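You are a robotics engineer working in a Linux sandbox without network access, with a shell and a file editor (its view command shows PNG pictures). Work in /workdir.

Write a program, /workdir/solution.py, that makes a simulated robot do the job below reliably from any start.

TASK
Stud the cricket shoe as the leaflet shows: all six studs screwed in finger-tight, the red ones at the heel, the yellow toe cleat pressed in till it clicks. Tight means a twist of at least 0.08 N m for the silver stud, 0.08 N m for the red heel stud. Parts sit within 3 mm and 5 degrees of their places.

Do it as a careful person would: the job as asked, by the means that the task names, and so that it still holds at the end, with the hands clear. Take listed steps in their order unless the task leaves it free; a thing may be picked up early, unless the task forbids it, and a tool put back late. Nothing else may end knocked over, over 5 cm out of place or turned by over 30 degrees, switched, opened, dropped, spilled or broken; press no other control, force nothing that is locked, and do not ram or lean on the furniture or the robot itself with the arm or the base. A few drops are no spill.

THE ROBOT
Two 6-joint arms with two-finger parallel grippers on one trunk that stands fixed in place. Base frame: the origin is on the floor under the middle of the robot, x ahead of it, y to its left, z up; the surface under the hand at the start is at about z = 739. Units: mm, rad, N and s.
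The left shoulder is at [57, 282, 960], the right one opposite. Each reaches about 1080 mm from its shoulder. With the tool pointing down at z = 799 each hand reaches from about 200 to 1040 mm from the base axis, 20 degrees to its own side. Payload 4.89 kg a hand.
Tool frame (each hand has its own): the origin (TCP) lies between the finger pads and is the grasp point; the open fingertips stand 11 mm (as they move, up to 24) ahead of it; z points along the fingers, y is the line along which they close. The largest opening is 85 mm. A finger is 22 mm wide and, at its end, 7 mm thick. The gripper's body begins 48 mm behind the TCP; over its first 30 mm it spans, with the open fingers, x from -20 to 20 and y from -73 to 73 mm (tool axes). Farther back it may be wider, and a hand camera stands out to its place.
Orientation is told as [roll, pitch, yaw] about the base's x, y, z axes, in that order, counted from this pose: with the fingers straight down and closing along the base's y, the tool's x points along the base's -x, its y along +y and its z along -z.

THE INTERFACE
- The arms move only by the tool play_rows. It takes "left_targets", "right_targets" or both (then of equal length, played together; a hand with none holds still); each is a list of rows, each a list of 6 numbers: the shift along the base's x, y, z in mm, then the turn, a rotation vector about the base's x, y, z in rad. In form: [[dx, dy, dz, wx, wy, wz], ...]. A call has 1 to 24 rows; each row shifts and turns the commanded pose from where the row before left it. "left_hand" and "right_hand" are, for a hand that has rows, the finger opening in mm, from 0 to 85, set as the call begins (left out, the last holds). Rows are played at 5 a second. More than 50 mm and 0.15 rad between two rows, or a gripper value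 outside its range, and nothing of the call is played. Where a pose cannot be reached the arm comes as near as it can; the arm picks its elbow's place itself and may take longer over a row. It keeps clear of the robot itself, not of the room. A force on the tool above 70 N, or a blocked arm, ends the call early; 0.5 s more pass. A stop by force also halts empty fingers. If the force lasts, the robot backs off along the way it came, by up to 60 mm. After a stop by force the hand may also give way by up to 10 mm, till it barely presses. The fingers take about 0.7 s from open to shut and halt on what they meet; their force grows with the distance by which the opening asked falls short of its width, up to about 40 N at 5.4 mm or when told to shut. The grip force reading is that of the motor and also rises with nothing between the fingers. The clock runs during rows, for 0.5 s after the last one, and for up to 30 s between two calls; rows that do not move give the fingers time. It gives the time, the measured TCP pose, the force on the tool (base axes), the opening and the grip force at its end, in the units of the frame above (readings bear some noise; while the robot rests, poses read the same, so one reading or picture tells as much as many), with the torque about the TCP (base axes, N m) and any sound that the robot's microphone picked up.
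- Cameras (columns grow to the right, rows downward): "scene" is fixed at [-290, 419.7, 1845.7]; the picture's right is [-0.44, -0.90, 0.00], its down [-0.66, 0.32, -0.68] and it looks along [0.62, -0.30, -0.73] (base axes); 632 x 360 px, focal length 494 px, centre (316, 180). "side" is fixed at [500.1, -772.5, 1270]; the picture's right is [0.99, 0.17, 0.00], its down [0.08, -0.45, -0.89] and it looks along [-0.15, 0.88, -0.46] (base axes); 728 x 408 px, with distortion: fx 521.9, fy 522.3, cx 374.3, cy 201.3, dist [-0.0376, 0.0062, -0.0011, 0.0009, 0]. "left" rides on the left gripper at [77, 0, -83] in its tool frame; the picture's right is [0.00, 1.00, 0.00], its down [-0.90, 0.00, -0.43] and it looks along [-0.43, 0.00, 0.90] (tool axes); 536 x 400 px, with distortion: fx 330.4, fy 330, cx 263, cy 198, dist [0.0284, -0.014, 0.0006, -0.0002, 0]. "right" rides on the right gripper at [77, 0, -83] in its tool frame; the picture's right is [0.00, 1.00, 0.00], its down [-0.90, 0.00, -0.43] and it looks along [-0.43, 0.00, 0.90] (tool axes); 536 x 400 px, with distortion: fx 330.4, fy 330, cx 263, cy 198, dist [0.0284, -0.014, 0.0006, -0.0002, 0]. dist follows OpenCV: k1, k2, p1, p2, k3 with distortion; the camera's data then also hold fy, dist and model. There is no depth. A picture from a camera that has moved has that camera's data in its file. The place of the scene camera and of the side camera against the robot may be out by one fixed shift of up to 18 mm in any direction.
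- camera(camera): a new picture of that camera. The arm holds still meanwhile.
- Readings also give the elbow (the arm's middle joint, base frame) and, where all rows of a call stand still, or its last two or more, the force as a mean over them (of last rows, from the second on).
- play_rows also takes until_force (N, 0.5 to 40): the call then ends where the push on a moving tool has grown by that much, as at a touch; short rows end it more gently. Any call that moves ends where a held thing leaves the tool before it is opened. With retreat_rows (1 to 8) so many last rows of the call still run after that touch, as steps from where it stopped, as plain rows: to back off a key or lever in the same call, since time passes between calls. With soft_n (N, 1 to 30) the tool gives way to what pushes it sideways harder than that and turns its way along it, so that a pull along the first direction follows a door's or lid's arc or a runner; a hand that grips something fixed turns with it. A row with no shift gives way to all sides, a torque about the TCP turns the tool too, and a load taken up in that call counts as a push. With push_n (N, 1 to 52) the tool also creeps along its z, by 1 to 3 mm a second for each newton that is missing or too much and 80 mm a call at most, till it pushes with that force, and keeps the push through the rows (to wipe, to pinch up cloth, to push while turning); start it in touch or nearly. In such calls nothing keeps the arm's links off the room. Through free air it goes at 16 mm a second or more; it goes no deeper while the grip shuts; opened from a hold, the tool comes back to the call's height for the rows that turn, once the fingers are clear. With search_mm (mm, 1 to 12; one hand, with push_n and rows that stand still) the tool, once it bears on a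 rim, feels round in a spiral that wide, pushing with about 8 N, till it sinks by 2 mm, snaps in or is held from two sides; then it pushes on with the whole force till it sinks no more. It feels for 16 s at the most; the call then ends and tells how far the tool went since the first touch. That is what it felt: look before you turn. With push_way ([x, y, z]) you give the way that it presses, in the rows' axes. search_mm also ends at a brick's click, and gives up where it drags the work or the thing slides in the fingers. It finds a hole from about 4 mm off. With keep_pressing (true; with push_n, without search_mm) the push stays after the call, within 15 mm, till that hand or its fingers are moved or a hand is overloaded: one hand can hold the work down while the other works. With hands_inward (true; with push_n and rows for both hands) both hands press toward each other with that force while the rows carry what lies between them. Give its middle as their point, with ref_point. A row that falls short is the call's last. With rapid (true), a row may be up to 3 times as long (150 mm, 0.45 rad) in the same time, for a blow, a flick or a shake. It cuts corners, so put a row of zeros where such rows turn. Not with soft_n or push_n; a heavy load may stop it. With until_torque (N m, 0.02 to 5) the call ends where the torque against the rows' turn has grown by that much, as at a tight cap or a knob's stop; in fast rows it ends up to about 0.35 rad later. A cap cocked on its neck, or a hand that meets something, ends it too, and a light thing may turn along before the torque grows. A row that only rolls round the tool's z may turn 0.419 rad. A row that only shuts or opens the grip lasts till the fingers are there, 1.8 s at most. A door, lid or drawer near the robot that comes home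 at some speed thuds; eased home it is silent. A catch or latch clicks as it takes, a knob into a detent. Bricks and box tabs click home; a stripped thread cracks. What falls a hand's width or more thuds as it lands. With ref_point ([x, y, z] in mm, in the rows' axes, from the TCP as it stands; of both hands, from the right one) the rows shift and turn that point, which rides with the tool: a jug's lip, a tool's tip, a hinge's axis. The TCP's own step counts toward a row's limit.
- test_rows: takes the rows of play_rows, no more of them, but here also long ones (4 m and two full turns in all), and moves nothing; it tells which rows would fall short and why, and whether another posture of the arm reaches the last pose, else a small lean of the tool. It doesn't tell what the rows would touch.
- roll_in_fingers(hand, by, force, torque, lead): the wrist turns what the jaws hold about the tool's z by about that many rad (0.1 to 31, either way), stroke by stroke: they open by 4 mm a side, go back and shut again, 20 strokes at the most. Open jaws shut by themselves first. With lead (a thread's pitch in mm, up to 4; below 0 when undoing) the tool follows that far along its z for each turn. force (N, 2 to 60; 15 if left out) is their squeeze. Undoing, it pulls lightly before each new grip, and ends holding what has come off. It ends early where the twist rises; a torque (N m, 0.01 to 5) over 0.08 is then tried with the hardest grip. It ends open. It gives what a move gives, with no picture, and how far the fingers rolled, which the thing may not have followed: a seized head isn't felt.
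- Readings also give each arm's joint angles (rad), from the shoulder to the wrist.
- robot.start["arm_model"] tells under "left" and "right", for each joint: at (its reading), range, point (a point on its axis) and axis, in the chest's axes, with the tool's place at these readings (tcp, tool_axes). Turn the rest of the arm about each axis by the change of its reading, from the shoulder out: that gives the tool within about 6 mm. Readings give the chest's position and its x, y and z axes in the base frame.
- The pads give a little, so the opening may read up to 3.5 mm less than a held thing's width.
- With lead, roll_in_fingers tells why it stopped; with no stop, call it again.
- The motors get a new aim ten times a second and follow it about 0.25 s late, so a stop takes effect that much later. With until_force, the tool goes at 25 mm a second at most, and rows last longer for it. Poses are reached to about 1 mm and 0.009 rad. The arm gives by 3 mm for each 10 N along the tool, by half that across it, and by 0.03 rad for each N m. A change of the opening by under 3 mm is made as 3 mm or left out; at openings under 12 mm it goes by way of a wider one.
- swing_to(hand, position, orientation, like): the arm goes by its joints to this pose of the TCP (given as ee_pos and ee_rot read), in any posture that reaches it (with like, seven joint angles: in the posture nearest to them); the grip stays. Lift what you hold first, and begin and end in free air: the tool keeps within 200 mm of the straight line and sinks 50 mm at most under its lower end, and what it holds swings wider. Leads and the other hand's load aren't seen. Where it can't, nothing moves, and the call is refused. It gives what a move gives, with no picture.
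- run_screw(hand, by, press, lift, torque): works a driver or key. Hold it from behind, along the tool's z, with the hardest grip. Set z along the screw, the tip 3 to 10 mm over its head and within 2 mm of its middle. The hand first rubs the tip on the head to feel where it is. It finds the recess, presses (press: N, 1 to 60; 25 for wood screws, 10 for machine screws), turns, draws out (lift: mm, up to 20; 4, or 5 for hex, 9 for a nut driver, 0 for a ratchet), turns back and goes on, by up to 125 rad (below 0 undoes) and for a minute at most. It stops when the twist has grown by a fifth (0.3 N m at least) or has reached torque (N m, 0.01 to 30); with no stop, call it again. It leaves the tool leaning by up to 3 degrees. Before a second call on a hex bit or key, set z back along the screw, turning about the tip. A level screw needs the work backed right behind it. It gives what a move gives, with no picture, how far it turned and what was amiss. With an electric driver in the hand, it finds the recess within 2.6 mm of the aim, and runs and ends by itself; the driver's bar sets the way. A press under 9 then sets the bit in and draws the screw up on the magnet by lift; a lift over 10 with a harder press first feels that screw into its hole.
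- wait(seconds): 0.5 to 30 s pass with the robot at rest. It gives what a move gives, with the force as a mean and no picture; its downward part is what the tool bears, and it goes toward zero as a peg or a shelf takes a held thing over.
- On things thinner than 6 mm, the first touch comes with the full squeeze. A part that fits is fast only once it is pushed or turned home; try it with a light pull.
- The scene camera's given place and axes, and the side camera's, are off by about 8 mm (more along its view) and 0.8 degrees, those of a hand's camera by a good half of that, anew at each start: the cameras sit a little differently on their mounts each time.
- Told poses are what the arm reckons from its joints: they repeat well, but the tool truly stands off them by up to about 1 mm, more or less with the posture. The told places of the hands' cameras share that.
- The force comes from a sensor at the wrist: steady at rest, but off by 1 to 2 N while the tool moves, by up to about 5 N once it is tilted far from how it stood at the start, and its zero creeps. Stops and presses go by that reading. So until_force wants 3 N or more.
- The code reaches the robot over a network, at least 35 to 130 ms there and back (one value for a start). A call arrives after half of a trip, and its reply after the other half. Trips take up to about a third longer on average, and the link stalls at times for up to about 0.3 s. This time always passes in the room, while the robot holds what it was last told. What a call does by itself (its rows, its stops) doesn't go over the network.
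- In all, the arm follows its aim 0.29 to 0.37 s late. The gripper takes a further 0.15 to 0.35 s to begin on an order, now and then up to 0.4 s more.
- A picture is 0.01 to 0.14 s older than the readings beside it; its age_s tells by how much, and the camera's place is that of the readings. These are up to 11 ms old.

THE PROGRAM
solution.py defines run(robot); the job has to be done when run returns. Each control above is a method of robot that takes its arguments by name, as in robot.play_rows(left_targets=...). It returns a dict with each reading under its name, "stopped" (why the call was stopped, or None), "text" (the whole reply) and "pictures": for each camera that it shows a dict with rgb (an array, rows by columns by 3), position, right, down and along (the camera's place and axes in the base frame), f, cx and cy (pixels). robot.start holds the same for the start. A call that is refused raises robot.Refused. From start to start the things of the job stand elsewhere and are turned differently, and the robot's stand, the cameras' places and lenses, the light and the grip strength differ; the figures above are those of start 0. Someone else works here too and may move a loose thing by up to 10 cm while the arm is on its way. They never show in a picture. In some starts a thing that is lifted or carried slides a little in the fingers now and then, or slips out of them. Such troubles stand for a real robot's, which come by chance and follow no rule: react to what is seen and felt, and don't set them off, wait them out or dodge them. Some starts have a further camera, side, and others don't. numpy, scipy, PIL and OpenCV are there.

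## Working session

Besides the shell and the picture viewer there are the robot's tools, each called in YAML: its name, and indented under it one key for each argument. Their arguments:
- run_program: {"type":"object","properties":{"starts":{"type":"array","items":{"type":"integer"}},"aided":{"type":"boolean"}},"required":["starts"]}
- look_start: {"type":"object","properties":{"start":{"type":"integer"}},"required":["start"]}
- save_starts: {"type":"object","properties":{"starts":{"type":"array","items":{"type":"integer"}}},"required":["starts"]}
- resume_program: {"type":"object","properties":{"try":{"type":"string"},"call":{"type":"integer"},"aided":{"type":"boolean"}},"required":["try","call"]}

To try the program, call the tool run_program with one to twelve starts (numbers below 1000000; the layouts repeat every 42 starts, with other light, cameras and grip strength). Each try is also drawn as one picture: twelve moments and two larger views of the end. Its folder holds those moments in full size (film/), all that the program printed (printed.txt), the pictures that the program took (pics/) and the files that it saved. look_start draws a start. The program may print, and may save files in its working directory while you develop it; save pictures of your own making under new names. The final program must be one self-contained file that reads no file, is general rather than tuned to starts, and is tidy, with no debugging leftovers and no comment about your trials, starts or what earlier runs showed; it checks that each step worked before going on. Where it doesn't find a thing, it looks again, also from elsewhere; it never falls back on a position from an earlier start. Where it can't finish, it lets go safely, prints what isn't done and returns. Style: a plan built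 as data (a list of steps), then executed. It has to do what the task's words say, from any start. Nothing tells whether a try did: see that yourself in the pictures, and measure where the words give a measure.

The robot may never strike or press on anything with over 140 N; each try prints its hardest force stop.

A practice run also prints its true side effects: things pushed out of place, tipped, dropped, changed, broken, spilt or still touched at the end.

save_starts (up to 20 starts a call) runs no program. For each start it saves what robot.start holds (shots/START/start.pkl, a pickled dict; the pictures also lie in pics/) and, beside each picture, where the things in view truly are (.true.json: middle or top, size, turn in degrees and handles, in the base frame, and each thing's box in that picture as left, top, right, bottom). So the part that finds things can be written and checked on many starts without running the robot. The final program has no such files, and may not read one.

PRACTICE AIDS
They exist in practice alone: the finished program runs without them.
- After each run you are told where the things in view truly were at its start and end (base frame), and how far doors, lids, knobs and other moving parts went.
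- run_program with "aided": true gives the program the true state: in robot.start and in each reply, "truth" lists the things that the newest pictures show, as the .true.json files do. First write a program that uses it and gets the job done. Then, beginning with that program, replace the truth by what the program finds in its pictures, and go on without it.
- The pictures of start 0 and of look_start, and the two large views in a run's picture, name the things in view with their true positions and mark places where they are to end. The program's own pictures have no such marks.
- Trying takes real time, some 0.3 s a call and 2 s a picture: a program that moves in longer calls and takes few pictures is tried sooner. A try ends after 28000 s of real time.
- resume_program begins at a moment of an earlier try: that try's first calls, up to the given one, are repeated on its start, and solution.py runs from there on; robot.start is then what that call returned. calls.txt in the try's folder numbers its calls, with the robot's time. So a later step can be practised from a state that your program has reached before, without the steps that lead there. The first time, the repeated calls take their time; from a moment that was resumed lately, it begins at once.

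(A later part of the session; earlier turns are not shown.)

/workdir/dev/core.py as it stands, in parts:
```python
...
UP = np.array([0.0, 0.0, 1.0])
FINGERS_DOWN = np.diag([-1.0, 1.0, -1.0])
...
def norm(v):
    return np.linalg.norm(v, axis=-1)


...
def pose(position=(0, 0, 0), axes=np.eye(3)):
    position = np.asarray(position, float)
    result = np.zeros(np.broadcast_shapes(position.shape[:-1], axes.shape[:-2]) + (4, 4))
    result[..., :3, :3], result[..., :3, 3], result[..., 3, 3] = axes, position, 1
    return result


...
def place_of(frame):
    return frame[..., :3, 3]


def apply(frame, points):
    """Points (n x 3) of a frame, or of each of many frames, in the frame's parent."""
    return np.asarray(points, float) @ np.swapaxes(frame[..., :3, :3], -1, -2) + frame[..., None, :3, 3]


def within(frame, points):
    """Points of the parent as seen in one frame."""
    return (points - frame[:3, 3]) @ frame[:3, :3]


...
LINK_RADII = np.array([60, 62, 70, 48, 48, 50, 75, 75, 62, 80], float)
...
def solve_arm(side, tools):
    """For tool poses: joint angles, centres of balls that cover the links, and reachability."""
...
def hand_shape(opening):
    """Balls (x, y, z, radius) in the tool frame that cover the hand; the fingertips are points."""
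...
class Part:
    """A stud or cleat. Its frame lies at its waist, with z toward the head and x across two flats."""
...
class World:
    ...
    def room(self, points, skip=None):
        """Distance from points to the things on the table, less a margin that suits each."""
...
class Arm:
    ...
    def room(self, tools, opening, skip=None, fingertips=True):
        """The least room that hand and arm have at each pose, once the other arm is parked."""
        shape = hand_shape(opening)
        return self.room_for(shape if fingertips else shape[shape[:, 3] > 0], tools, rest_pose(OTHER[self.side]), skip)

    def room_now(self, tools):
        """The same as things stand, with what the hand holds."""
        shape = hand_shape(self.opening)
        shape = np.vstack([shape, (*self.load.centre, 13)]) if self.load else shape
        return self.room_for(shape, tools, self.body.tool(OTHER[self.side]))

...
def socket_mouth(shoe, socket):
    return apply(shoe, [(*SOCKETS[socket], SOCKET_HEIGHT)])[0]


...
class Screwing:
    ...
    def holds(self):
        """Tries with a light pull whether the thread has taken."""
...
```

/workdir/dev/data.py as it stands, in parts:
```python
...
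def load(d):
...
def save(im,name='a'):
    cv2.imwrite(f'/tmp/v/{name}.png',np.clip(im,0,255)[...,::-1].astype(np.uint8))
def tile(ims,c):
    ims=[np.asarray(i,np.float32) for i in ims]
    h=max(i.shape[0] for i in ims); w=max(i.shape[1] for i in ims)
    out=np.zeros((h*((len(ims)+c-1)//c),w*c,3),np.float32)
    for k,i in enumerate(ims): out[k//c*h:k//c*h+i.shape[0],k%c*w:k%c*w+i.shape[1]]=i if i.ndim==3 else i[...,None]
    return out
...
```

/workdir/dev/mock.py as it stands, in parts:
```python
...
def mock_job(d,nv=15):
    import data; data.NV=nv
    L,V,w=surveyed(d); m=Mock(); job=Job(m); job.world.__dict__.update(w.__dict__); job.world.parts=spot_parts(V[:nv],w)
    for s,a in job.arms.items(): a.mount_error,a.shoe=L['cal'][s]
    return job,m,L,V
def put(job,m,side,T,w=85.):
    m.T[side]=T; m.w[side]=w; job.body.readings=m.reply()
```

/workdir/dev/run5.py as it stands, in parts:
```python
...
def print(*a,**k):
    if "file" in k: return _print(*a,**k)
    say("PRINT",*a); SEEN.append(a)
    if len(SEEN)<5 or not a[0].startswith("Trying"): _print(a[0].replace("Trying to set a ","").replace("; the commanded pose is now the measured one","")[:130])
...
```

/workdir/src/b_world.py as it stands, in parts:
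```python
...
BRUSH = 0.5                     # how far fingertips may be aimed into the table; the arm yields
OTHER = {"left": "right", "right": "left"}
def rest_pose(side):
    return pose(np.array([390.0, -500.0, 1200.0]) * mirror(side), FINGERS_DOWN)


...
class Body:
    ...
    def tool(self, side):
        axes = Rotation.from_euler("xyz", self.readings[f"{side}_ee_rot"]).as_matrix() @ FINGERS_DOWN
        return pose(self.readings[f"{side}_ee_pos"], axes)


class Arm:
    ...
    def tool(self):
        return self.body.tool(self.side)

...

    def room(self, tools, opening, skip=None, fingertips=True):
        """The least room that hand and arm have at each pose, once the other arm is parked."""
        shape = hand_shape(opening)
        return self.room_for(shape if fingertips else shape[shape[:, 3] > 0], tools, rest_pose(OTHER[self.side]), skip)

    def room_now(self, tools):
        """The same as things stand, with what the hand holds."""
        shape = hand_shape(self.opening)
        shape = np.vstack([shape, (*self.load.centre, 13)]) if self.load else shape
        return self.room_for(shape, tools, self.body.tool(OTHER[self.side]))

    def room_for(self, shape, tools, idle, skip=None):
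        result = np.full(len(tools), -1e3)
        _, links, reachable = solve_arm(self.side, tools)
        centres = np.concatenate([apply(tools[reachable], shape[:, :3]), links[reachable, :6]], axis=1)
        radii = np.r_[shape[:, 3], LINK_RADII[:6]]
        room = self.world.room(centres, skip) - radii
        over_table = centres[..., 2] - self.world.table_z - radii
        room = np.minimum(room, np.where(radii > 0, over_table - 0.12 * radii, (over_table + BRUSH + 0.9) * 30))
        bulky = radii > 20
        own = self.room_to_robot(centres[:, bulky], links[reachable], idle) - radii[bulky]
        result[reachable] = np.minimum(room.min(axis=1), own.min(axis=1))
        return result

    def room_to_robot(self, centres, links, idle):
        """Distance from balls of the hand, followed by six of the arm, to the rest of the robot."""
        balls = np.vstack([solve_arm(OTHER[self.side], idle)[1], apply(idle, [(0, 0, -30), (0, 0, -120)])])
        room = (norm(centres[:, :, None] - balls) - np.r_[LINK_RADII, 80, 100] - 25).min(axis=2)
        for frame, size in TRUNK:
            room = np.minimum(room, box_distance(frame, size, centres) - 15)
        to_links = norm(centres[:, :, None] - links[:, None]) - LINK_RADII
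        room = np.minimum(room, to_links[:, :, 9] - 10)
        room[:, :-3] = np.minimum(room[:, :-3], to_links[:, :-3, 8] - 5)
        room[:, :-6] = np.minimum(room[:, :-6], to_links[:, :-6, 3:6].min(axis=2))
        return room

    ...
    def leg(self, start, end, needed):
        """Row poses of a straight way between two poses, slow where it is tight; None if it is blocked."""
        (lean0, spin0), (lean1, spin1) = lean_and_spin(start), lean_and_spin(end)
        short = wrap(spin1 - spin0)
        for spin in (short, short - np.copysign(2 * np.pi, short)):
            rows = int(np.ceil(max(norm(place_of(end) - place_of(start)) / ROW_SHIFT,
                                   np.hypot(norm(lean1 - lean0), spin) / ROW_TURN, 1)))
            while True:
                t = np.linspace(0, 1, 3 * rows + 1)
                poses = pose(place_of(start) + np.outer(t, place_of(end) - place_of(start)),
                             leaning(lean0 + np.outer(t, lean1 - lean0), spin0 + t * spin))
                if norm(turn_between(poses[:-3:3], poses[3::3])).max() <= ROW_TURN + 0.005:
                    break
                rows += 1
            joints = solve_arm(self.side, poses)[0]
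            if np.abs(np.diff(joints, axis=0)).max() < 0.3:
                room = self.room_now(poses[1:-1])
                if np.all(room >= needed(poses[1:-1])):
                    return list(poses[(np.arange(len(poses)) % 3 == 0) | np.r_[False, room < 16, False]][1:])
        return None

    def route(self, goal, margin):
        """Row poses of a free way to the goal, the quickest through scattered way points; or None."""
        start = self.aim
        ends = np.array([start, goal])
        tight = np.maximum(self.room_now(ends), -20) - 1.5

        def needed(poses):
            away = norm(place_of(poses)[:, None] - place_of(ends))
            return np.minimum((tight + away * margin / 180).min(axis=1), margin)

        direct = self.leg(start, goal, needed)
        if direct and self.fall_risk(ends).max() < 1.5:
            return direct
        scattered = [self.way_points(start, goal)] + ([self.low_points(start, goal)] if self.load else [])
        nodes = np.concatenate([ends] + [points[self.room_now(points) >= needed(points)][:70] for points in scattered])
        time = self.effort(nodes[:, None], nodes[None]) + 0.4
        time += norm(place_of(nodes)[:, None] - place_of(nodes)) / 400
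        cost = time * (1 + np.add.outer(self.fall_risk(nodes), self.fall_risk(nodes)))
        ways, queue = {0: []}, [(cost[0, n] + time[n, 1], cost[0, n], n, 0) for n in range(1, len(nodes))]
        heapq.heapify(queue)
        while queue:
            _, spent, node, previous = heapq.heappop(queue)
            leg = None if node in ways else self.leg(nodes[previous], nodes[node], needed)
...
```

```bash
cd /workdir && cat dev/tr.sh dev/seg.sh dev/run5.py; grep -n "PRINT\|=====\|stopped\|STOP" runs/037_start4225/trace.txt | head -40
```

```text
#!/bin/sh
# notes only
grep -vE '^[0-9]+ ' /workdir/runs/$1/trace.txt | cut -c1-${2:-150}
#!/bin/sh
# seg.sh run pattern occurrence before after
n=$(grep -n -E "$2" /workdir/runs/$1/trace.txt | sed -n "${3:-1}p" | cut -d: -f1)
sed -n "$((n-${4:-0})),$((n+${5:-10}))p" /workdir/runs/$1/trace.txt | sed -E 's/ ([a-z_]+<[a-z_]+)<[a-z_<>]*/ \1/; s/stopped in (row [0-9]+) \([a-z]+ hand\): (.{22}).*/\1 \2/; s/, /,/g' | cut -c1-190

_fit=Job.set_in
def _f(job,kind,socket):
    say("=====",socket,job.body.readings["t"]); return _fit(job,kind,socket)
Job.set_in=_f
_take=Job.take
def _t(job,pick,part):
    truth_near(job,part.centre); g=pick.grasp
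    say("PICK",pick.arm.side,"lean %.0f put lean %.0f to tilt %.0f cost %.1f open %.0f"%(np.degrees(np.arccos(-g.tool[2,2].clip(-1,1))),np.degrees(g.lean),np.degrees(Part("",g.rested).tilt),pick.cost,pick.opening),within(job.world.shoe,part.centre)); _take(job,pick,part)
Job.take=_t
_offer=Job.offer
def _o(job,socket,yaw):
    arm=job.arm; m=_offer(job,socket,yaw); say("OFFER socket shift",m-socket_mouth(arm.shoe,socket),"tip",apply(arm.tool@arm.load.frame,[-UP*WAIST])[0]-m,"pulled",place_of(arm.tool)-place_of(arm.aim)); truth_near(job,m); return m
Job.offer=_o
_init=Job.__init__
def _i(job,robot): _init(job,robot); LOGJOB.append(job)
Job.__init__=_i; LOGJOB=[]
_print=print
def print(*a,**k):
    if "file" in k: return _print(*a,**k)
    say("PRINT",*a); SEEN.append(a)
    if len(SEEN)<5 or not a[0].startswith("Trying"): _print(a[0].replace("Trying to set a ","").replace("; the commanded pose is now the measured one","")[:130])
SEEN=[]
_run=run
def run(robot):
    try: _run(robot)
    finally: dump(LOGJOB[0])
_check=Job.check_load
def _c(job):
    try: return _check(job)
    finally: truth_near(job,place_of(job.arm.tool))
Job.check_load=_c
_search=Job.search
def _s(job):
    say("SEARCH from",within(job.world.shoe,place_of(job.arm.tool))); old=list(job.world.parts); _search(job)
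    say("FOUND",[(p.kind,within(job.world.shoe,p.centre).round().tolist()) for p in job.world.parts if p not in old])
Job.search=_s
_twist=Screwing.twist
def _w(s):
    r=_twist(s); say("TWIST", round(r, 2), "after", round(s.turned, 2)); return r
Screwing.twist=_w
38:===== far ball 74.5
56:51 108.3 r travel<offer<_o 18 [924.1, -44.1, 906.5] [-0.05, -0.629, 0.58] F [-0.4, 0.2, -0.3] Tz 0.01 w 0.0 32.0 heard: thud stopped in row 7 (right hand): the held thing left the tool; the commanded pose is now the measured one
57:PRINT Trying to set a silver stud in the far ball socket: the right hand was stopped: stopped in row 7 (right hand): the held thing left the tool; the commanded pose is now the measured one.
58:===== far ball 108.3
123:108 237.6 r glide<come_down<put_down 18 [978.8, -202.3, 760.1] [0.002, 0.981, -2.616] F [1.3, 1.5, 0.4] Tz -0.04 w 16.8 40.5 stopped in row 15 (right hand): the force on the tool changed by as much as was asked; the commanded pose now lies on the row's line, as far along as the tool g
149:128 279.3 r glide<come_down<offer 20 [968.2, 61.8, 941.5] [-0.003, -0.73, 1.047] F [-0.9, -0.3, -0.7] Tz 0.15 w 14.7 39.7 stopped in row 12 (right hand): the force on the tool changed by as much as was asked; the commanded pose now lies on the row's line, as far along as the tool g
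301:278 555.1 r turn<finish<fasten 24 [968.1, 62.4, 936.0] [-0.009, -0.733, 1.041] F [2.7, 0.6, 0.4] Tz 0.06 w 14.7 39.6 stopped in row 3 (right hand): the torque grew by the amount asked; the commanded pose is now the measured one
312:288 566.0 r turn<finish<fasten 24 [967.4, 61.6, 936.2] [-0.009, -0.731, 1.01] F [1.0, 0.3, -0.2] Tz 0.14 w 14.7 39.9 stopped in row 2 (right hand): the torque grew by the amount asked; the commanded pose is now the measured one
323:298 577.1 r turn<finish<fasten 24 [967.3, 62.0, 936.3] [-0.003, -0.733, 0.981] F [1.6, -0.1, 0.4] Tz 0.19 w 15.0 39.8 stopped in row 2 (right hand): the torque grew by the amount asked; the commanded pose is now the measured one
337:===== far front 588.5
362:328 632.9 l glide<come_down<offer 20 [990.3, 32.7, 943.1] [-0.002, -0.668, 0.138] F [-1.4, -2.0, 1.5] Tz 0.26 w 14.7 39.9 stopped in row 13 (left hand): the force on the tool changed by as much as was asked; the commanded pose now lies on the row's line, as far along as the tool go
514:478 901.1 l turn<finish<fasten 24 [990.3, 33.3, 937.5] [-0.005, -0.672, 0.103] F [-1.5, -2.7, 2.8] Tz 0.2 w 14.7 39.8 stopped in row 3 (left hand): the torque grew by the amount asked; the commanded pose is now the measured one
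528:===== near ball 913.4
552:PRINT Trying to set a silver stud in the near ball socket: the silver part does not sit straight in the fingers.
553:===== near ball 953.9
554:507 956.2 r travel<put_down<free_hand 17 [932.0, -21.9, 943.2] [0.009, -0.386, 1.032] F [0.7, -0.2, 0.6] Tz 0.06 w 0.0 32.4 heard: thud stops so far: 1, the hardest at 70 N stopped in row 7 (right hand): the force on the tool passed its limit at 70 N (the readings are from after the stop); the commanded pose is now the measured one
555:PRINT Trying to set a silver stud in the near ball socket: the right hand was stopped: stopped in row 7 (right hand): the force on the tool passed its limit at 70 N (the readings are from after the stop); the commanded pose is now the measured one.
556:===== near ball 956.2
605:PRINT Trying to set a silver stud in the near ball socket: no hand can get at the silver part.
606:===== near ball 1052.1
623:565 1085.5 r withdraw<take<_t 6 [785.2, 151.2, 810.9] [0.002, -0.43, -0.178] F [-0.6, -0.5, -1.1] Tz 0.02 w 0.0 31.4 stops so far: 1, the hardest at 70 N stopped in row 6 (right hand): the held thing left the tool; the commanded pose is now the measured one
624:PRINT Trying to set a silver stud in the near ball socket: the right hand was stopped: stopped in row 6 (right hand): the held thing left the tool; the commanded pose is now the measured one.
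625:===== near ball 1085.5
689:PRINT Trying to set a silver stud in the near ball socket: the silver part does not sit straight in the fingers.
690:===== near ball 1208.2
697:625 1221.5 r glide<come_down<put_down 18 [990.1, -184.9, 770.4] [0.002, -0.426, -0.786] F [-0.9, 0.6, -1.4] Tz 0.0 w 14.7 39.4 stops so far: 1, the hardest at 70 N stopped in row 18 (right hand): the force on the tool changed by as much as was asked; the commanded pose now lies on the row's line, as far along as the tool g
722:644 1262.9 r glide<come_down<put_down 18 [951.1, -238.2, 758.9] [0.003, 1.04, -2.096] F [1.3, 0.2, 2.1] Tz 0.15 w 16.8 39.7 stops so far: 1, the hardest at 70 N stopped in row 13 (right hand): the force on the tool changed by as much as was asked; the commanded pose now lies on the row's line, as far along as the tool g
743:661 1300.1 r travel<offer<_o 15 [931.3, 15.1, 952.4] [0.0, -0.422, 1.086] F [0.6, -1.0, 0.4] Tz 0.06 w 0.0 31.9 heard: thud stops so far: 1, the hardest at 70 N stopped in row 13 (right hand): the held thing left the tool; the commanded pose is now the measured one
744:PRINT Trying to set a silver stud in the near ball socket: the right hand was stopped: stopped in row 13 (right hand): the held thing left the tool; the commanded pose is now the measured one.
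745:===== near ball 1300.1
795:PRINT Trying to set a silver stud in the near ball socket: no hand can get at the silver part.
796:===== near ball 1399.3
805:PRINT Trying to set a silver stud in the near ball socket: no hand can get at the silver part.
806:===== near ball 1417.5
814:PRINT Trying to set a silver stud in the near ball socket: no hand can get at the silver part.
815:===== near ball 1430.3
823:PRINT Trying to set a silver stud in the near ball socket: no hand can get at the silver part.
824:===== near ball 1447.2
833:PRINT Trying to set a silver stud in the near ball socket: no hand can get at the silver part.
834:===== near ball 1465.9
```

```bash
cd /workdir && ls runs/037_start4225 && ls runs/037_start4225/film && cat dev/data.py
```

```text
calls.txt
film
film.png
log.pkl
pics
printed.txt
solution.py
trace.txt
00_0s.png
01_52s.png
02_101s.png
03_148s.png
04_246s.png
05_382s.png
06_583s.png
07_759s.png
08_939s.png
09_1108s.png
10_1365s.png
11_1662s.png
import sys,pickle,time,json,glob; sys.path.insert(0,'/workdir/dev')
from core import *
np.set_printoptions(precision=2,suppress=True,linewidth=200)
NV=15
def load(d):
    L=pickle.load(open(d+'/log.pkl','rb'))
    V=[]
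    for v in L['views']:
        w=View(v['picture'],None,v['readings'].get(v['side']+'_gripper_width'))
        w.frame=w.told@L['cal'][v['side']][0]; w.side=v['side']; w.truth=v['truth']; w.n=v['n']; w.readings=v['readings']
        r=v['readings']; s=v['side']
        w.tool=pose(r[s+'_ee_pos'],Rotation.from_euler('xyz',r[s+'_ee_rot']).as_matrix()@FINGERS_DOWN)
        V.append(w)
    return L,V
def save(im,name='a'):
    cv2.imwrite(f'/tmp/v/{name}.png',np.clip(im,0,255)[...,::-1].astype(np.uint8))
def tile(ims,c):
    ims=[np.asarray(i,np.float32) for i in ims]
    h=max(i.shape[0] for i in ims); w=max(i.shape[1] for i in ims)
    out=np.zeros((h*((len(ims)+c-1)//c),w*c,3),np.float32)
    for k,i in enumerate(ims): out[k//c*h:k//c*h+i.shape[0],k%c*w:k%c*w+i.shape[1]]=i if i.ndim==3 else i[...,None]
    return out
def label(im,t,at=(3,12),col=(255,255,0)):
    u=np.ascontiguousarray(np.clip(im,0,255).astype(np.uint8)); cv2.putText(u,str(t),at,0,0.42,col,1); return u
def surveyed(d,clutter=True):
    L,V=load(d); w=World(); w.shoe=L['cal']['right'][1]
    for side in('left','right'):
        vs=[v for v in V[:NV] if v.side==side]; t=table_chroma(vs,w.shoe)
        for v in V:
            if v.side==side: interpret(v,t,w.shoe); v.table=t
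    w.blocks=find_blocks(V[:NV],w.shoe)
    if clutter: w.clutter,w.table_edge=map_clutter(V[:NV],w)
    return L,V,w
def overlay(v,kind,f,text='',size=160,half=20):
    c=place_of(f); q=v.project(c); r=int(2*half*330/norm(place_of(v.frame)-c)); k=size/r
    im=cv2.resize(cv2.getRectSubPix(v.rgb,(r,r),tuple(map(float,q))),(size,size),interpolation=cv2.INTER_CUBIC)
    im=label(im*min(2.2,230/im.max()),text)
    px,w=outline_in(v,SHAPES[kind],f[None])
    for p in px[0][norm(w[0])>0]:
        x,y=np.rint((p-q)*k+size/2-.5).astype(int)
        if 0<=x<size and 0<=y<size: im[y,x]=(0,255,255)
    return im
```

```bash
cd /workdir && sed -n 528,560p runs/037_start4225/trace.txt | cut -c1-260; sed -n 680,690p runs/037_start4225/trace.txt | cut -c1-260; grep -n "^50[4-8]" runs/037_start4225/calls.txt | cut -c1-1500
```

```text
===== near ball 913.4
490 918.7 l travel<park<use 20 [389.9, 499.7, 1199.5] [0.004, -0.002, 0.002] F [0.0, -0.6, 1.3] Tz -0.01 w 27.6 0.1
491 923.0 r travel<look_from<close_views 18 [925.0, -255.9, 806.8] [0.073, 0.382, -1.546] F [-0.1, 0.5, 1.4] Tz 0.01 w 24.8 0.1
492 camera right view 50
493 924.8 r travel<look_from<close_views 5 [929.5, -221.6, 822.3] [0.002, -0.117, -1.565] F [0.0, 0.3, -0.3] Tz -0.01 w 24.8 0.1
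494 camera right view 51
495 927.6 r travel<look_from<close_views 10 [916.4, -246.4, 812.2] [-0.4, 0.089, -2.707] F [0.7, 0.4, 1.9] Tz 0.07 w 24.8 0.1
496 camera right view 52
   > fit_part silver [ 928.62 -207.47  749.25] tilt 2 match 0.65 off guess [ 3.13 -0.27  2.05]
   TRUE silver [929.0, -208.0, 747.0] yaw -86.0 tilt 0 [737.0, 757.0]
PICK right lean 24 put lean -24 to tilt 0 cost -4.2 open 27 [ 194.19 -181.75   12.05]
497 933.9 r grip<take<_t 1 [916.4, -246.3, 812.2] [-0.4, 0.089, -2.705] F [0.8, 0.3, 1.8] Tz 0.07 w 27.6 0.1
498 939.5 r travel<take<_t 24 [917.6, -231.1, 811.3] [0.251, -0.333, 0.532] F [0.3, -0.2, 0.2] Tz 0.03 w 27.6 0.0
499 941.1 r travel<take<_t 5 [917.9, -229.6, 810.7] [0.005, -0.433, 1.12] F [0.3, 0.0, 0.3] Tz 0.02 w 27.6 0.0
500 camera right view 53
   > track silver shift(tool) [ 0.22 -0.4   0.1 ] match 0.41 at [ 3.46 -0.34 66.09]
501 943.6 r glide<come_down<take 4 [924.1, -216.2, 779.0] [0.005, -0.433, 1.12] F [0.0, 0.7, 0.8] Tz -0.01 w 27.6 0.0
502 946.5 r glide<come_down<take 11 [924.3, -216.3, 771.1] [0.005, -0.433, 1.12] F [0.7, -0.1, 1.5] Tz 0.05 w 27.6 0.1
503 948.0 r grip<take<_t 1 [924.3, -216.2, 771.2] [0.002, -0.426, 1.121] F [0.8, 0.1, 0.7] Tz 0.05 w 14.7 39.5
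504 949.9 r withdraw<take<_t 6 [917.9, -229.3, 810.5] [0.003, -0.424, 1.121] F [0.6, 0.5, 1.5] Tz 0.01 w 14.7 38.9
505 953.9 r travel<offer<_o 15 [928.6, 36.7, 964.7] [0.002, -0.429, 1.049] F [0.5, -0.5, 0.5] Tz 0.04 w 14.0 39.5
506 camera right view 54
   > track silver shift(tool) [0.95 0.87 0.69] match 0.22 at [ 0.46 -0.   24.05]
   TRUE silver [930.0, 40.0, 935.0] yaw -76.0 tilt 51 [920.0, 951.0]
PRINT Trying to set a silver stud in the near ball socket: the silver part does not sit straight in the fingers.
===== near ball 953.9
507 956.2 r travel<put_down<free_hand 17 [932.0, -21.9, 943.2] [0.009, -0.386, 1.032] F [0.7, -0.2, 0.6] Tz 0.06 w 0.0 32.4 heard: thud stops so far: 1, the hardest at 70 N stopped in row 7 (right hand): the force on the tool passed its limit at 70 N (the read
PRINT Trying to set a silver stud in the near ball socket: the right hand was stopped: stopped in row 7 (right hand): the force on the tool passed its limit at 70 N (the readings are from after the stop); the commanded pose is now the measured one.
===== near ball 956.2
508 957.5 r grip<free_hand<set_in 1 [932.0, -21.8, 941.9] [0.002, -0.388, 1.035] F [0.5, 0.9, 0.3] Tz 0.02 w 24.8 0.0 stops so far: 1, the hardest at 70 N
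SEARCH from [ 52.74 -61.43 204.7 ]
509 962.3 r travel<park<search 20 [390.1, -499.3, 1198.1] [-0.005, 0.004, 0.002] F [0.2, 0.9, 0.6] Tz -0.02 w 24.8 0.0 stops so far: 1, the hardest at 70 N
510 964.2 r grip<search<_s 1 [390.1, -499.2, 1198.8] [-0.007, 0.005, 0.001] F [-0.6, 0.3, 0.4] Tz -0.01 w 84.7 0.2 stops so far: 1, the hardest at 70 N
   > track silver shift(tool) [-0.14 -1.68 -0.12] match 0.42 at [ 2.78 -0.19 66.45]
615 1196.4 r glide<come_down<take 4 [792.2, 149.4, 779.0] [0.002, -0.429, -0.11] F [-1.0, -0.9, -0.6] Tz 0.07 w 26.2 0.1 stops so far: 1, the hardest at 70 N
616 1199.5 r glide<come_down<take 12 [791.9, 149.1, 771.2] [0.002, -0.429, -0.11] F [-0.8, -1.0, -0.1] Tz 0.06 w 26.2 0.0 stops so far: 1, the hardest at 70 N
617 1201.0 r grip<take<_t 1 [791.9, 149.0, 771.3] [0.002, -0.431, -0.11] F [-0.7, -1.4, -0.1] Tz 0.09 w 14.7 40.0 stops so far: 1, the hardest at 70 N
618 1202.9 r withdraw<take<_t 6 [776.9, 151.0, 810.6] [0.002, -0.429, -0.11] F [-1.2, 0.0, 0.0] Tz 0.0 w 14.7 40.0 stops so far: 1, the hardest at 70 N
619 1208.2 r travel<offer<_o 20 [929.0, 36.4, 964.4] [-0.005, -0.429, 1.047] F [-0.8, -0.3, 0.0] Tz -0.02 w 14.7 39.9 stops so far: 1, the hardest at 70 N
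620 camera right view 94
   > track silver shift(tool) [-1.25 -0.86 -0.93] match 0.19 at [ 0.33 -0.   23.7 ]
   TRUE silver [932.0, 41.0, 938.0] yaw 100.0 tilt 45 [923.0, 954.0]
PRINT Trying to set a silver stud in the near ball socket: the silver part does not sit straight in the fingers.
===== near ball 1208.2
504:504 949.9 s play_rows
505:505 953.9 s play_rows
506:506 953.9 s camera
507:507 956.2 s play_rows
508:508 957.5 s play_rows
```

View /workdir/runs/037_start4225/film.png

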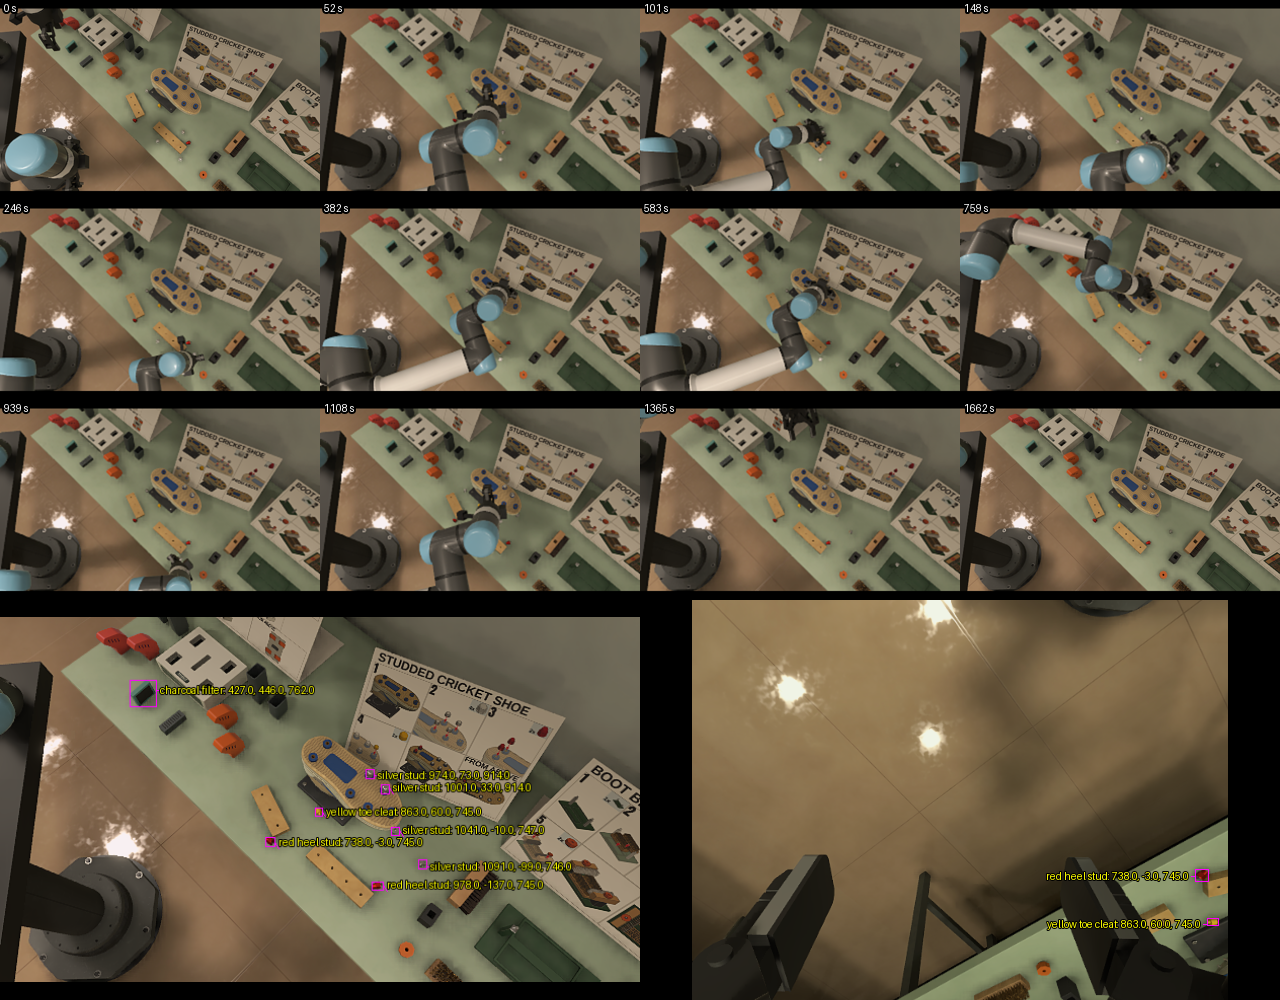

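```bash
cd /workdir && cat dev/build.sh; ls dev; cat dev/mock.py; python -c "
import pickle
L=pickle.load(open('runs/037_start4225/log.pkl','rb'))
print(L.keys())
for k,v in L.items():
    print(k,type(v),len(v) if hasattr(v,'__len__') else '')
"
```

```text
#!/bin/sh
# usage: build.sh [dev run file]
cd /workdir
cat src/[a-y]_*.py > dev/core.py
if [ -n "$1" ]; then cat dev/core.py dev/hooks.py "$@" > solution.py; else cat dev/core.py src/z_run.py > solution.py; fi
ba0.py
build.sh
core.py
data.py
ed.py
final_v1.py
final_v2.py
hooks.py
lib0.py
lint.py
mk_close.py
mk_set.py
mock.py
mont.py
run1.py
run2.py
run3.py
run4.py
run5.py
run6.py
run7.py
run8.py
seg.sh
shoes.py
state.py
sum.py
t_blocks.py
t_cal.py
t_cal2.py
t_cands.py
t_carry.py
t_carve.py
t_col.py
t_col2.py
t_dims.py
t_fing.py
t_fits.py
t_held.py
t_leaf.py
t_map.py
t_mc.py
t_plan.py
t_pose.py
t_slide.py
t_sur.py
tq.py
tr.sh
from data import *
import os
class Mock:
    class Refused(Exception): pass
    def __init__(s):
        s.T={'left':pose((390,500,1200),FINGERS_DOWN),'right':pose((390,-500,1200),FINGERS_DOWN)}; s.w={'left':85.,'right':85.}; s.rows=0; s.start=s.reply()
    def reply(s):
        r={'stopped':None,'text':''}
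        for k,T in s.T.items():
            r[k+'_ee_pos']=place_of(T).copy(); r[k+'_ee_rot']=Rotation.from_matrix(T[:3,:3]@FINGERS_DOWN).as_euler('xyz'); r[k+'_gripper_width']=s.w[k]; r[k+'_force']=r[k+'_torque']=np.zeros(3)
        return r
    def play_rows(s,**k):
        for h in s.T:
            for r in k.get(h+'_targets',[]): s.T[h]=pose(place_of(s.T[h])+r[:3],turn(r[3:])@s.T[h][:3,:3]); s.rows+=1
            s.w[h]=k.get(h+'_hand',s.w[h])
        return s.reply()
def mock_job(d,nv=15):
    import data; data.NV=nv
    L,V,w=surveyed(d); m=Mock(); job=Job(m); job.world.__dict__.update(w.__dict__); job.world.parts=spot_parts(V[:nv],w)
    for s,a in job.arms.items(): a.mount_error,a.shoe=L['cal'][s]
    return job,m,L,V
def put(job,m,side,T,w=85.):
    m.T[side]=T; m.w[side]=w; job.body.readings=m.reply()
dict_keys(['views', 'notes', 'cal', 'truth0'])
views <class 'list'> 167
notes <class 'list'> 0
cal <class 'dict'> 2
truth0 <class 'list'> 10
```

```bash
cd /workdir && cat > /tmp/t1.py <<'E'
import sys; sys.path.insert(0,'/workdir/dev')
from mock import *
job,m,L,V=mock_job('runs/037_start4225')
w=job.world; arm=job.arms['right']
print('shoe',place_of(w.shoe),np.degrees(np.arctan2(w.shoe[1,0],w.shoe[0,0])))
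def P(p,r): return pose(p,Rotation.from_euler('xyz',r).as_matrix()@FINGERS_DOWN)
for s in ('far ball','far front'): w.fitted[s]=Part('silver',pose(socket_mouth(w.shoe,s)+UP*6))
arm.load=Part('silver',pose((0.46,0,24.05)))
for T in (P([928.6,36.7,964.7],[0.002,-0.429,1.049]),P([932.0,-21.9,943.2],[0.009,-0.386,1.032])):
    put(job,m,'right',T,14.0); arm.aim=T
    print('room',arm.room_now(T[None]), solve_arm('right',T)[0], solve_arm('right',T)[2])
    shape=np.vstack([hand_shape(14),(*arm.load.centre,13)])
    c=apply(T,shape[:,:3]); r=w.room(c)-shape[:,3]
    for i in np.argsort(r)[:4]: print(shape[i],r[i],within(w.shoe,c[i]))
    links=solve_arm('right',T)[1]
    print('links',w.room(links[:6])-LINK_RADII[:6], within(w.shoe,links[:6]))
v=V[54]; print(v.readings['right_joint angles'])
save(tile([V[54].rgb,V[94].rgb],2))
E
python /tmp/t1.py
```

```text
shoe [946.07  57.93 737.2 ] -50.657406804938
room [-1000.] [ 0.27  1.29  0.08  1.68  1.27 -0.73] False
[ 0.46  0.   24.05 13.  ] 19.5 [  1.9  -18.02 205.44]
[11.   7.  24.3  0. ] 27.5 [ -1.28 -29.38 200.84]
[11.  -7.  24.3  0. ] 27.5 [ 11.8  -24.4  200.81]
[11.  14.  24.3  0. ] 27.5 [ -7.83 -31.86 200.85]
links [234.06 228.56 229.09 224.84 200.83 180.56] [[  41.48 -120.92  447.57]
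 [   3.32 -208.03  416.64]
 [ 119.66 -258.99  416.64]
 [  82.73 -347.66  397.12]
 [  45.8  -436.32  377.59]
 [   8.88 -524.99  358.07]]
room [-2.79] [ 0.22  1.15  0.4   1.82  1.29 -0.78] True
[ 0.46  0.   24.05 13.  ] -2.793093681335449 [ 49.69 -53.44 183.55]
[  0.  -14.   24.3   0. ] 10.0 [ 62.67 -48.17 183.37]
[ 0.  -7.  24.3  0. ] 10.0 [ 56.09 -50.56 183.43]
[ 0.   7.  24.3  0. ] 10.20690631866455 [ 42.94 -55.35 183.55]
links [234.65 214.31 227.79 234.42 225.74 218.99] [[  85.71 -146.48  430.18]
 [  41.95 -232.5   403.99]
 [ 155.15 -290.08  403.99]
 [ 112.29 -378.21  402.17]
 [  69.43 -466.33  400.34]
 [  26.57 -554.46  398.51]]
[0.274, 1.288, 0.0, 0.091, 1.693, 1.274, -0.728]
```

View /tmp/v/a.png

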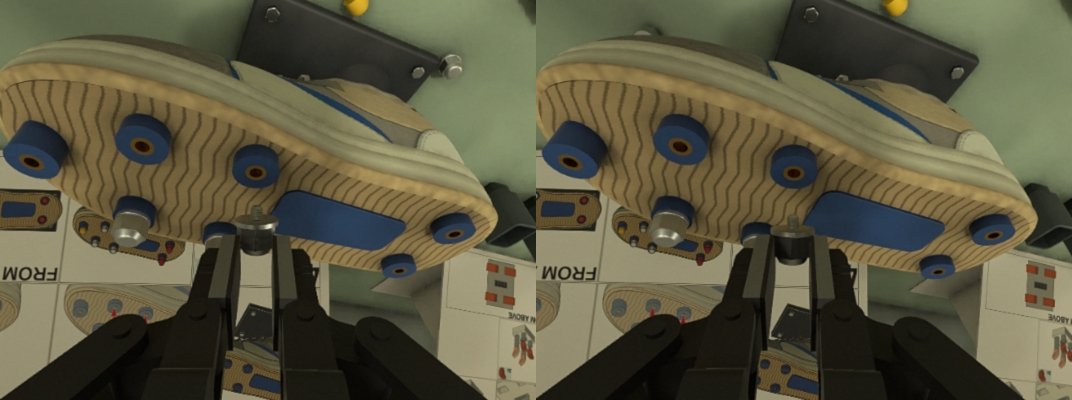

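```bash
cd /workdir && cat dev/ed.py && python - <<'E'
import sys; sys.path.insert(0,'dev')
p='src/b_world.py'; s=open(p).read()
a=s.index('    def room(self, tools, opening, skip=None, fingertips=True):'); b=s.index('    def room_to_robot(')
s=s[:a]+'''    def room(self, tools, opening, skip=None, fingertips=True):
        """The least room that hand and arm have at each pose, once the other arm is parked."""
        shape, reachable = hand_shape(opening), solve_arm(self.side, tools)[2]
        shape, result = shape if fingertips else shape[shape[:, 3] > 0], np.full(len(tools), -1e3)
        result[reachable] = self.rooms(shape, tools[reachable], rest_pose(OTHER[self.side]), skip).min(axis=1)
        return result

    def rooms_now(self, tools):
        """The rooms as things stand, with what the hand holds."""
        shape = hand_shape(self.opening)
        shape = np.vstack([shape, (*self.load.centre, 13)]) if self.load else shape
        return self.rooms(shape, tools, self.body.tool(OTHER[self.side]))

    def rooms(self, shape, tools, idle, skip=None):
        """For each pose, the room around each ball of a hand's shape and of the arm."""
        links = solve_arm(self.side, tools)[1]
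        centres = np.concatenate([apply(tools, shape[:, :3]), links[:, :6]], axis=1)
        radii = np.r_[shape[:, 3], LINK_RADII[:6]]
        room = self.world.room(centres, skip) - radii
        over_table = centres[..., 2] - self.world.table_z - radii
        room = np.minimum(room, np.where(radii > 0, over_table - 0.12 * radii, (over_table + BRUSH + 0.9) * 30))
        bulky = radii > 20
        room[:, bulky] = np.minimum(room[:, bulky], self.room_to_robot(centres[:, bulky], links, idle) - radii[bulky])
        return room

'''+s[b:]
old='''            joints = solve_arm(self.side, poses)[0]
            if np.abs(np.diff(joints, axis=0)).max() < 0.3:
                room = self.room_now(poses[1:-1])
                if np.all(room >= needed(poses[1:-1])):
                    return list(poses[(np.arange(len(poses)) % 3 == 0) | np.r_[False, room < 16, False]][1:])
'''
new='''            joints, _, reachable = solve_arm(self.side, poses)
            if np.all(reachable[1:-1]) and np.abs(np.diff(joints, axis=0)).max() < 0.3:
                rooms = self.rooms_now(poses[1:-1])
                if np.all(rooms >= needed(poses[1:-1])):
                    is_tight = np.r_[False, rooms.min(axis=1) < 16, False]
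                    return list(poses[(np.arange(len(poses)) % 3 == 0) | is_tight][1:])
'''
assert old in s; s=s.replace(old,new)
old=s[s.index("        tight = np.maximum(self.room_now(ends), -20) - 1.5"):s.index("        direct = self.leg(start, goal, needed)")]
new='''        at_ends = self.rooms_now(ends) - 1.5

        def needed(poses):
            """The margin, or less near an end that lacks it; but no ball may be the first to touch."""
            gain = norm(place_of(poses)[:, None] - place_of(ends)) * margin / 180
            each = (at_ends + gain[..., None]).min(axis=1)
            return np.maximum(np.minimum(each.min(axis=1, keepdims=True), margin), np.minimum(each, -1))

        def free(poses):
            return poses[solve_arm(self.side, poses)[2] & np.all(self.rooms_now(poses) >= needed(poses), axis=1)]

'''
s=s.replace(old,new)
old="[points[self.room_now(points) >= needed(points)][:70] for points in scattered]"
assert old in s; s=s.replace(old,"[free(points)[:70] for points in scattered]")
open(p,'w').write(s)
E
grep -n "room_now\|room_for" src/*.py dev/hooks.py; cat dev/t_mc.py; cat dev/t_slide.py
```

```text
def sub(path, old, new):
    path='/workdir/src/'+path if '/' not in path else path
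    s=open(path).read(); assert s.count(old)==1,(path,s.count(old),old[:70]); open(path,'w').write(s.replace(old,new))
def between(path, a, b, new):
    path='/workdir/src/'+path if '/' not in path else path
    s=open(path).read(); assert s.count(a)==1,(path,s.count(a),a); i=s.index(a); j=s.index(b,i) if b else len(s); open(path,'w').write(s[:i]+new+s[j:])
from mock import *
from multiprocessing import Pool
cv2.setNumThreads(1)
def one(d):
    job,m,L,V=mock_job(d); w=job.world; w.parts=[]; out=[]
    rnd=np.random.default_rng(int(sys.argv[2])); P={k:Planner(w,list(job.arms.values()),s,k) for k,s in(('silver','near front'),('red','near heel'),('yellow','toe'))}
    while len(out)<int(sys.argv[1]):
        k=['silver','red','yellow'][rnd.integers(3)]; tilt=SHAPES[k].resting_tilts[[0,1,2,2,2,3,3,4][rnd.integers(8)]]
        R=Rotation.from_euler('ZYZ',[rnd.uniform(0,6.3),tilt,0 if tilt>1 else rnd.uniform(0,1)]).as_matrix()
        loc=np.array([rnd.uniform(-330,380),rnd.uniform(-260,150),waist_height(k,R)])
        f=pose(apply(w.shoe,[loc])[0],R); on=[s[2] for b,s in w.boxes() if outline_distance(b,s,place_of(f))<-4]
        if on: f[2,3]+=on[0]+.01; loc[2]+=on[0]
        gap=min(box_distance(b,s,apply(f,part_outline(k))).min() for b,s in w.boxes()); cl=w.clutter(loc*(1,1,0))
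        if gap<0 or cl<6 or w.shoe_field(loc)<10 or within(w.table_edge,place_of(f))[1]<5: continue
        if gap>8 and cl>25 and rnd.uniform()>(.08 if loc[1]<-70 else .25): continue
        if gap>8 and cl<=25 and rnd.uniform()>.3: continue
        if on and rnd.uniform()>.25: continue
        p=Part(k,f); w.parts=[p]; t=time.time()
        what='fit' if P[k].fitting_pick(p,f) else 'stand' if P[k].standing_move(p,f) else 'lay' if P[k].laying_move(p) else 'clear' if P[k].clearing_move(p) else 'NONE'
        if what=='NONE':
            w.caution=.1; what='dare' if P[k].clearing_move(p) else what; w.caution=1
        nv=max(len(a.viewpoints(p.centre,(165,215,280,360),steepest=0.8)[0]) for a in job.arms.values()) if loc[1]>-75 else 99
        out.append((d[-7:],k[0],round(np.degrees(tilt)),loc.round().astype(int).tolist(),round(gap),round(float(cl)),what,nv,round(time.time()-t)))
    return out
with Pool(2) as p: R=sum(p.map(one,['/workdir/runs/'+a for a in sys.argv[3:]]),[])
from collections import Counter
print(Counter(r[6] for r in R),'slowest',sorted(r[8] for r in R)[-4:])
for r in R:
    if r[6]=='NONE' or r[7]<3: print(*r)
from data import *
import re
rows=[]
for run in sys.argv[1:]:
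  for f in sorted(glob.glob('/workdir/runs/%s_*/trace.txt'%run)):
    L=open(f).read().split('\n')
    for i,a in enumerate(L):
        m=re.search(r'track (\w+) shift\(tool\) \[(.*?)\] match (\S+) at \[(.*?)\]',a)
        if not(m and float(m[4].split()[2])<35): continue
        s=np.array(m[2].split(),float); at=np.array(m[4].split(),float)
        p=re.search(r'\[(.*?)\] \[(.*?)\]',L[i-2]); tool=pose(np.array(p[1].split(','),float),Rotation.from_euler('xyz',np.array(p[2].split(','),float)).as_matrix()@FINGERS_DOWN)
        t=re.search(r'TRUE \w+ *\w* \[(.*?)\] yaw (\S+) tilt (\d+)',L[i+1])
        if not t: continue
        c=np.array(t[1].split(','),float); tilt=int(t[3])
        if tilt>10: continue
        w=c+UP*(WAIST-SHAPES[m[1]].pieces[-1,1]/2)
        d=within(tool,w)-at
        off=[l for l in L[i:i+12] if l.startswith('OFFER')] if 'offer' in L[i-2] else []
        tip=np.array(re.search(r'tip \[(.*?)\]',off[0])[1].split(),float) if off else np.full(3,np.nan)
        rows.append((f.split('/')[3],m[1],s,d,-tool[2,:3],tip,at))
print(len(rows))
for r in rows:
    if norm(r[2])>1.0 or norm(r[3])>2 or abs(r[5][2])>1.5: print(r[0][:3],r[0][9:],r[1][0],'seen',r[2],'true',r[3].round(1),'g',r[4].round(1),'tip',r[5].round(1),'at',r[6][::2].round(1))
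T=np.array([r[5] for r in rows if r[1]!='yellow']); print(np.nanpercentile(T,[2,10,50,90,98],axis=0))
```

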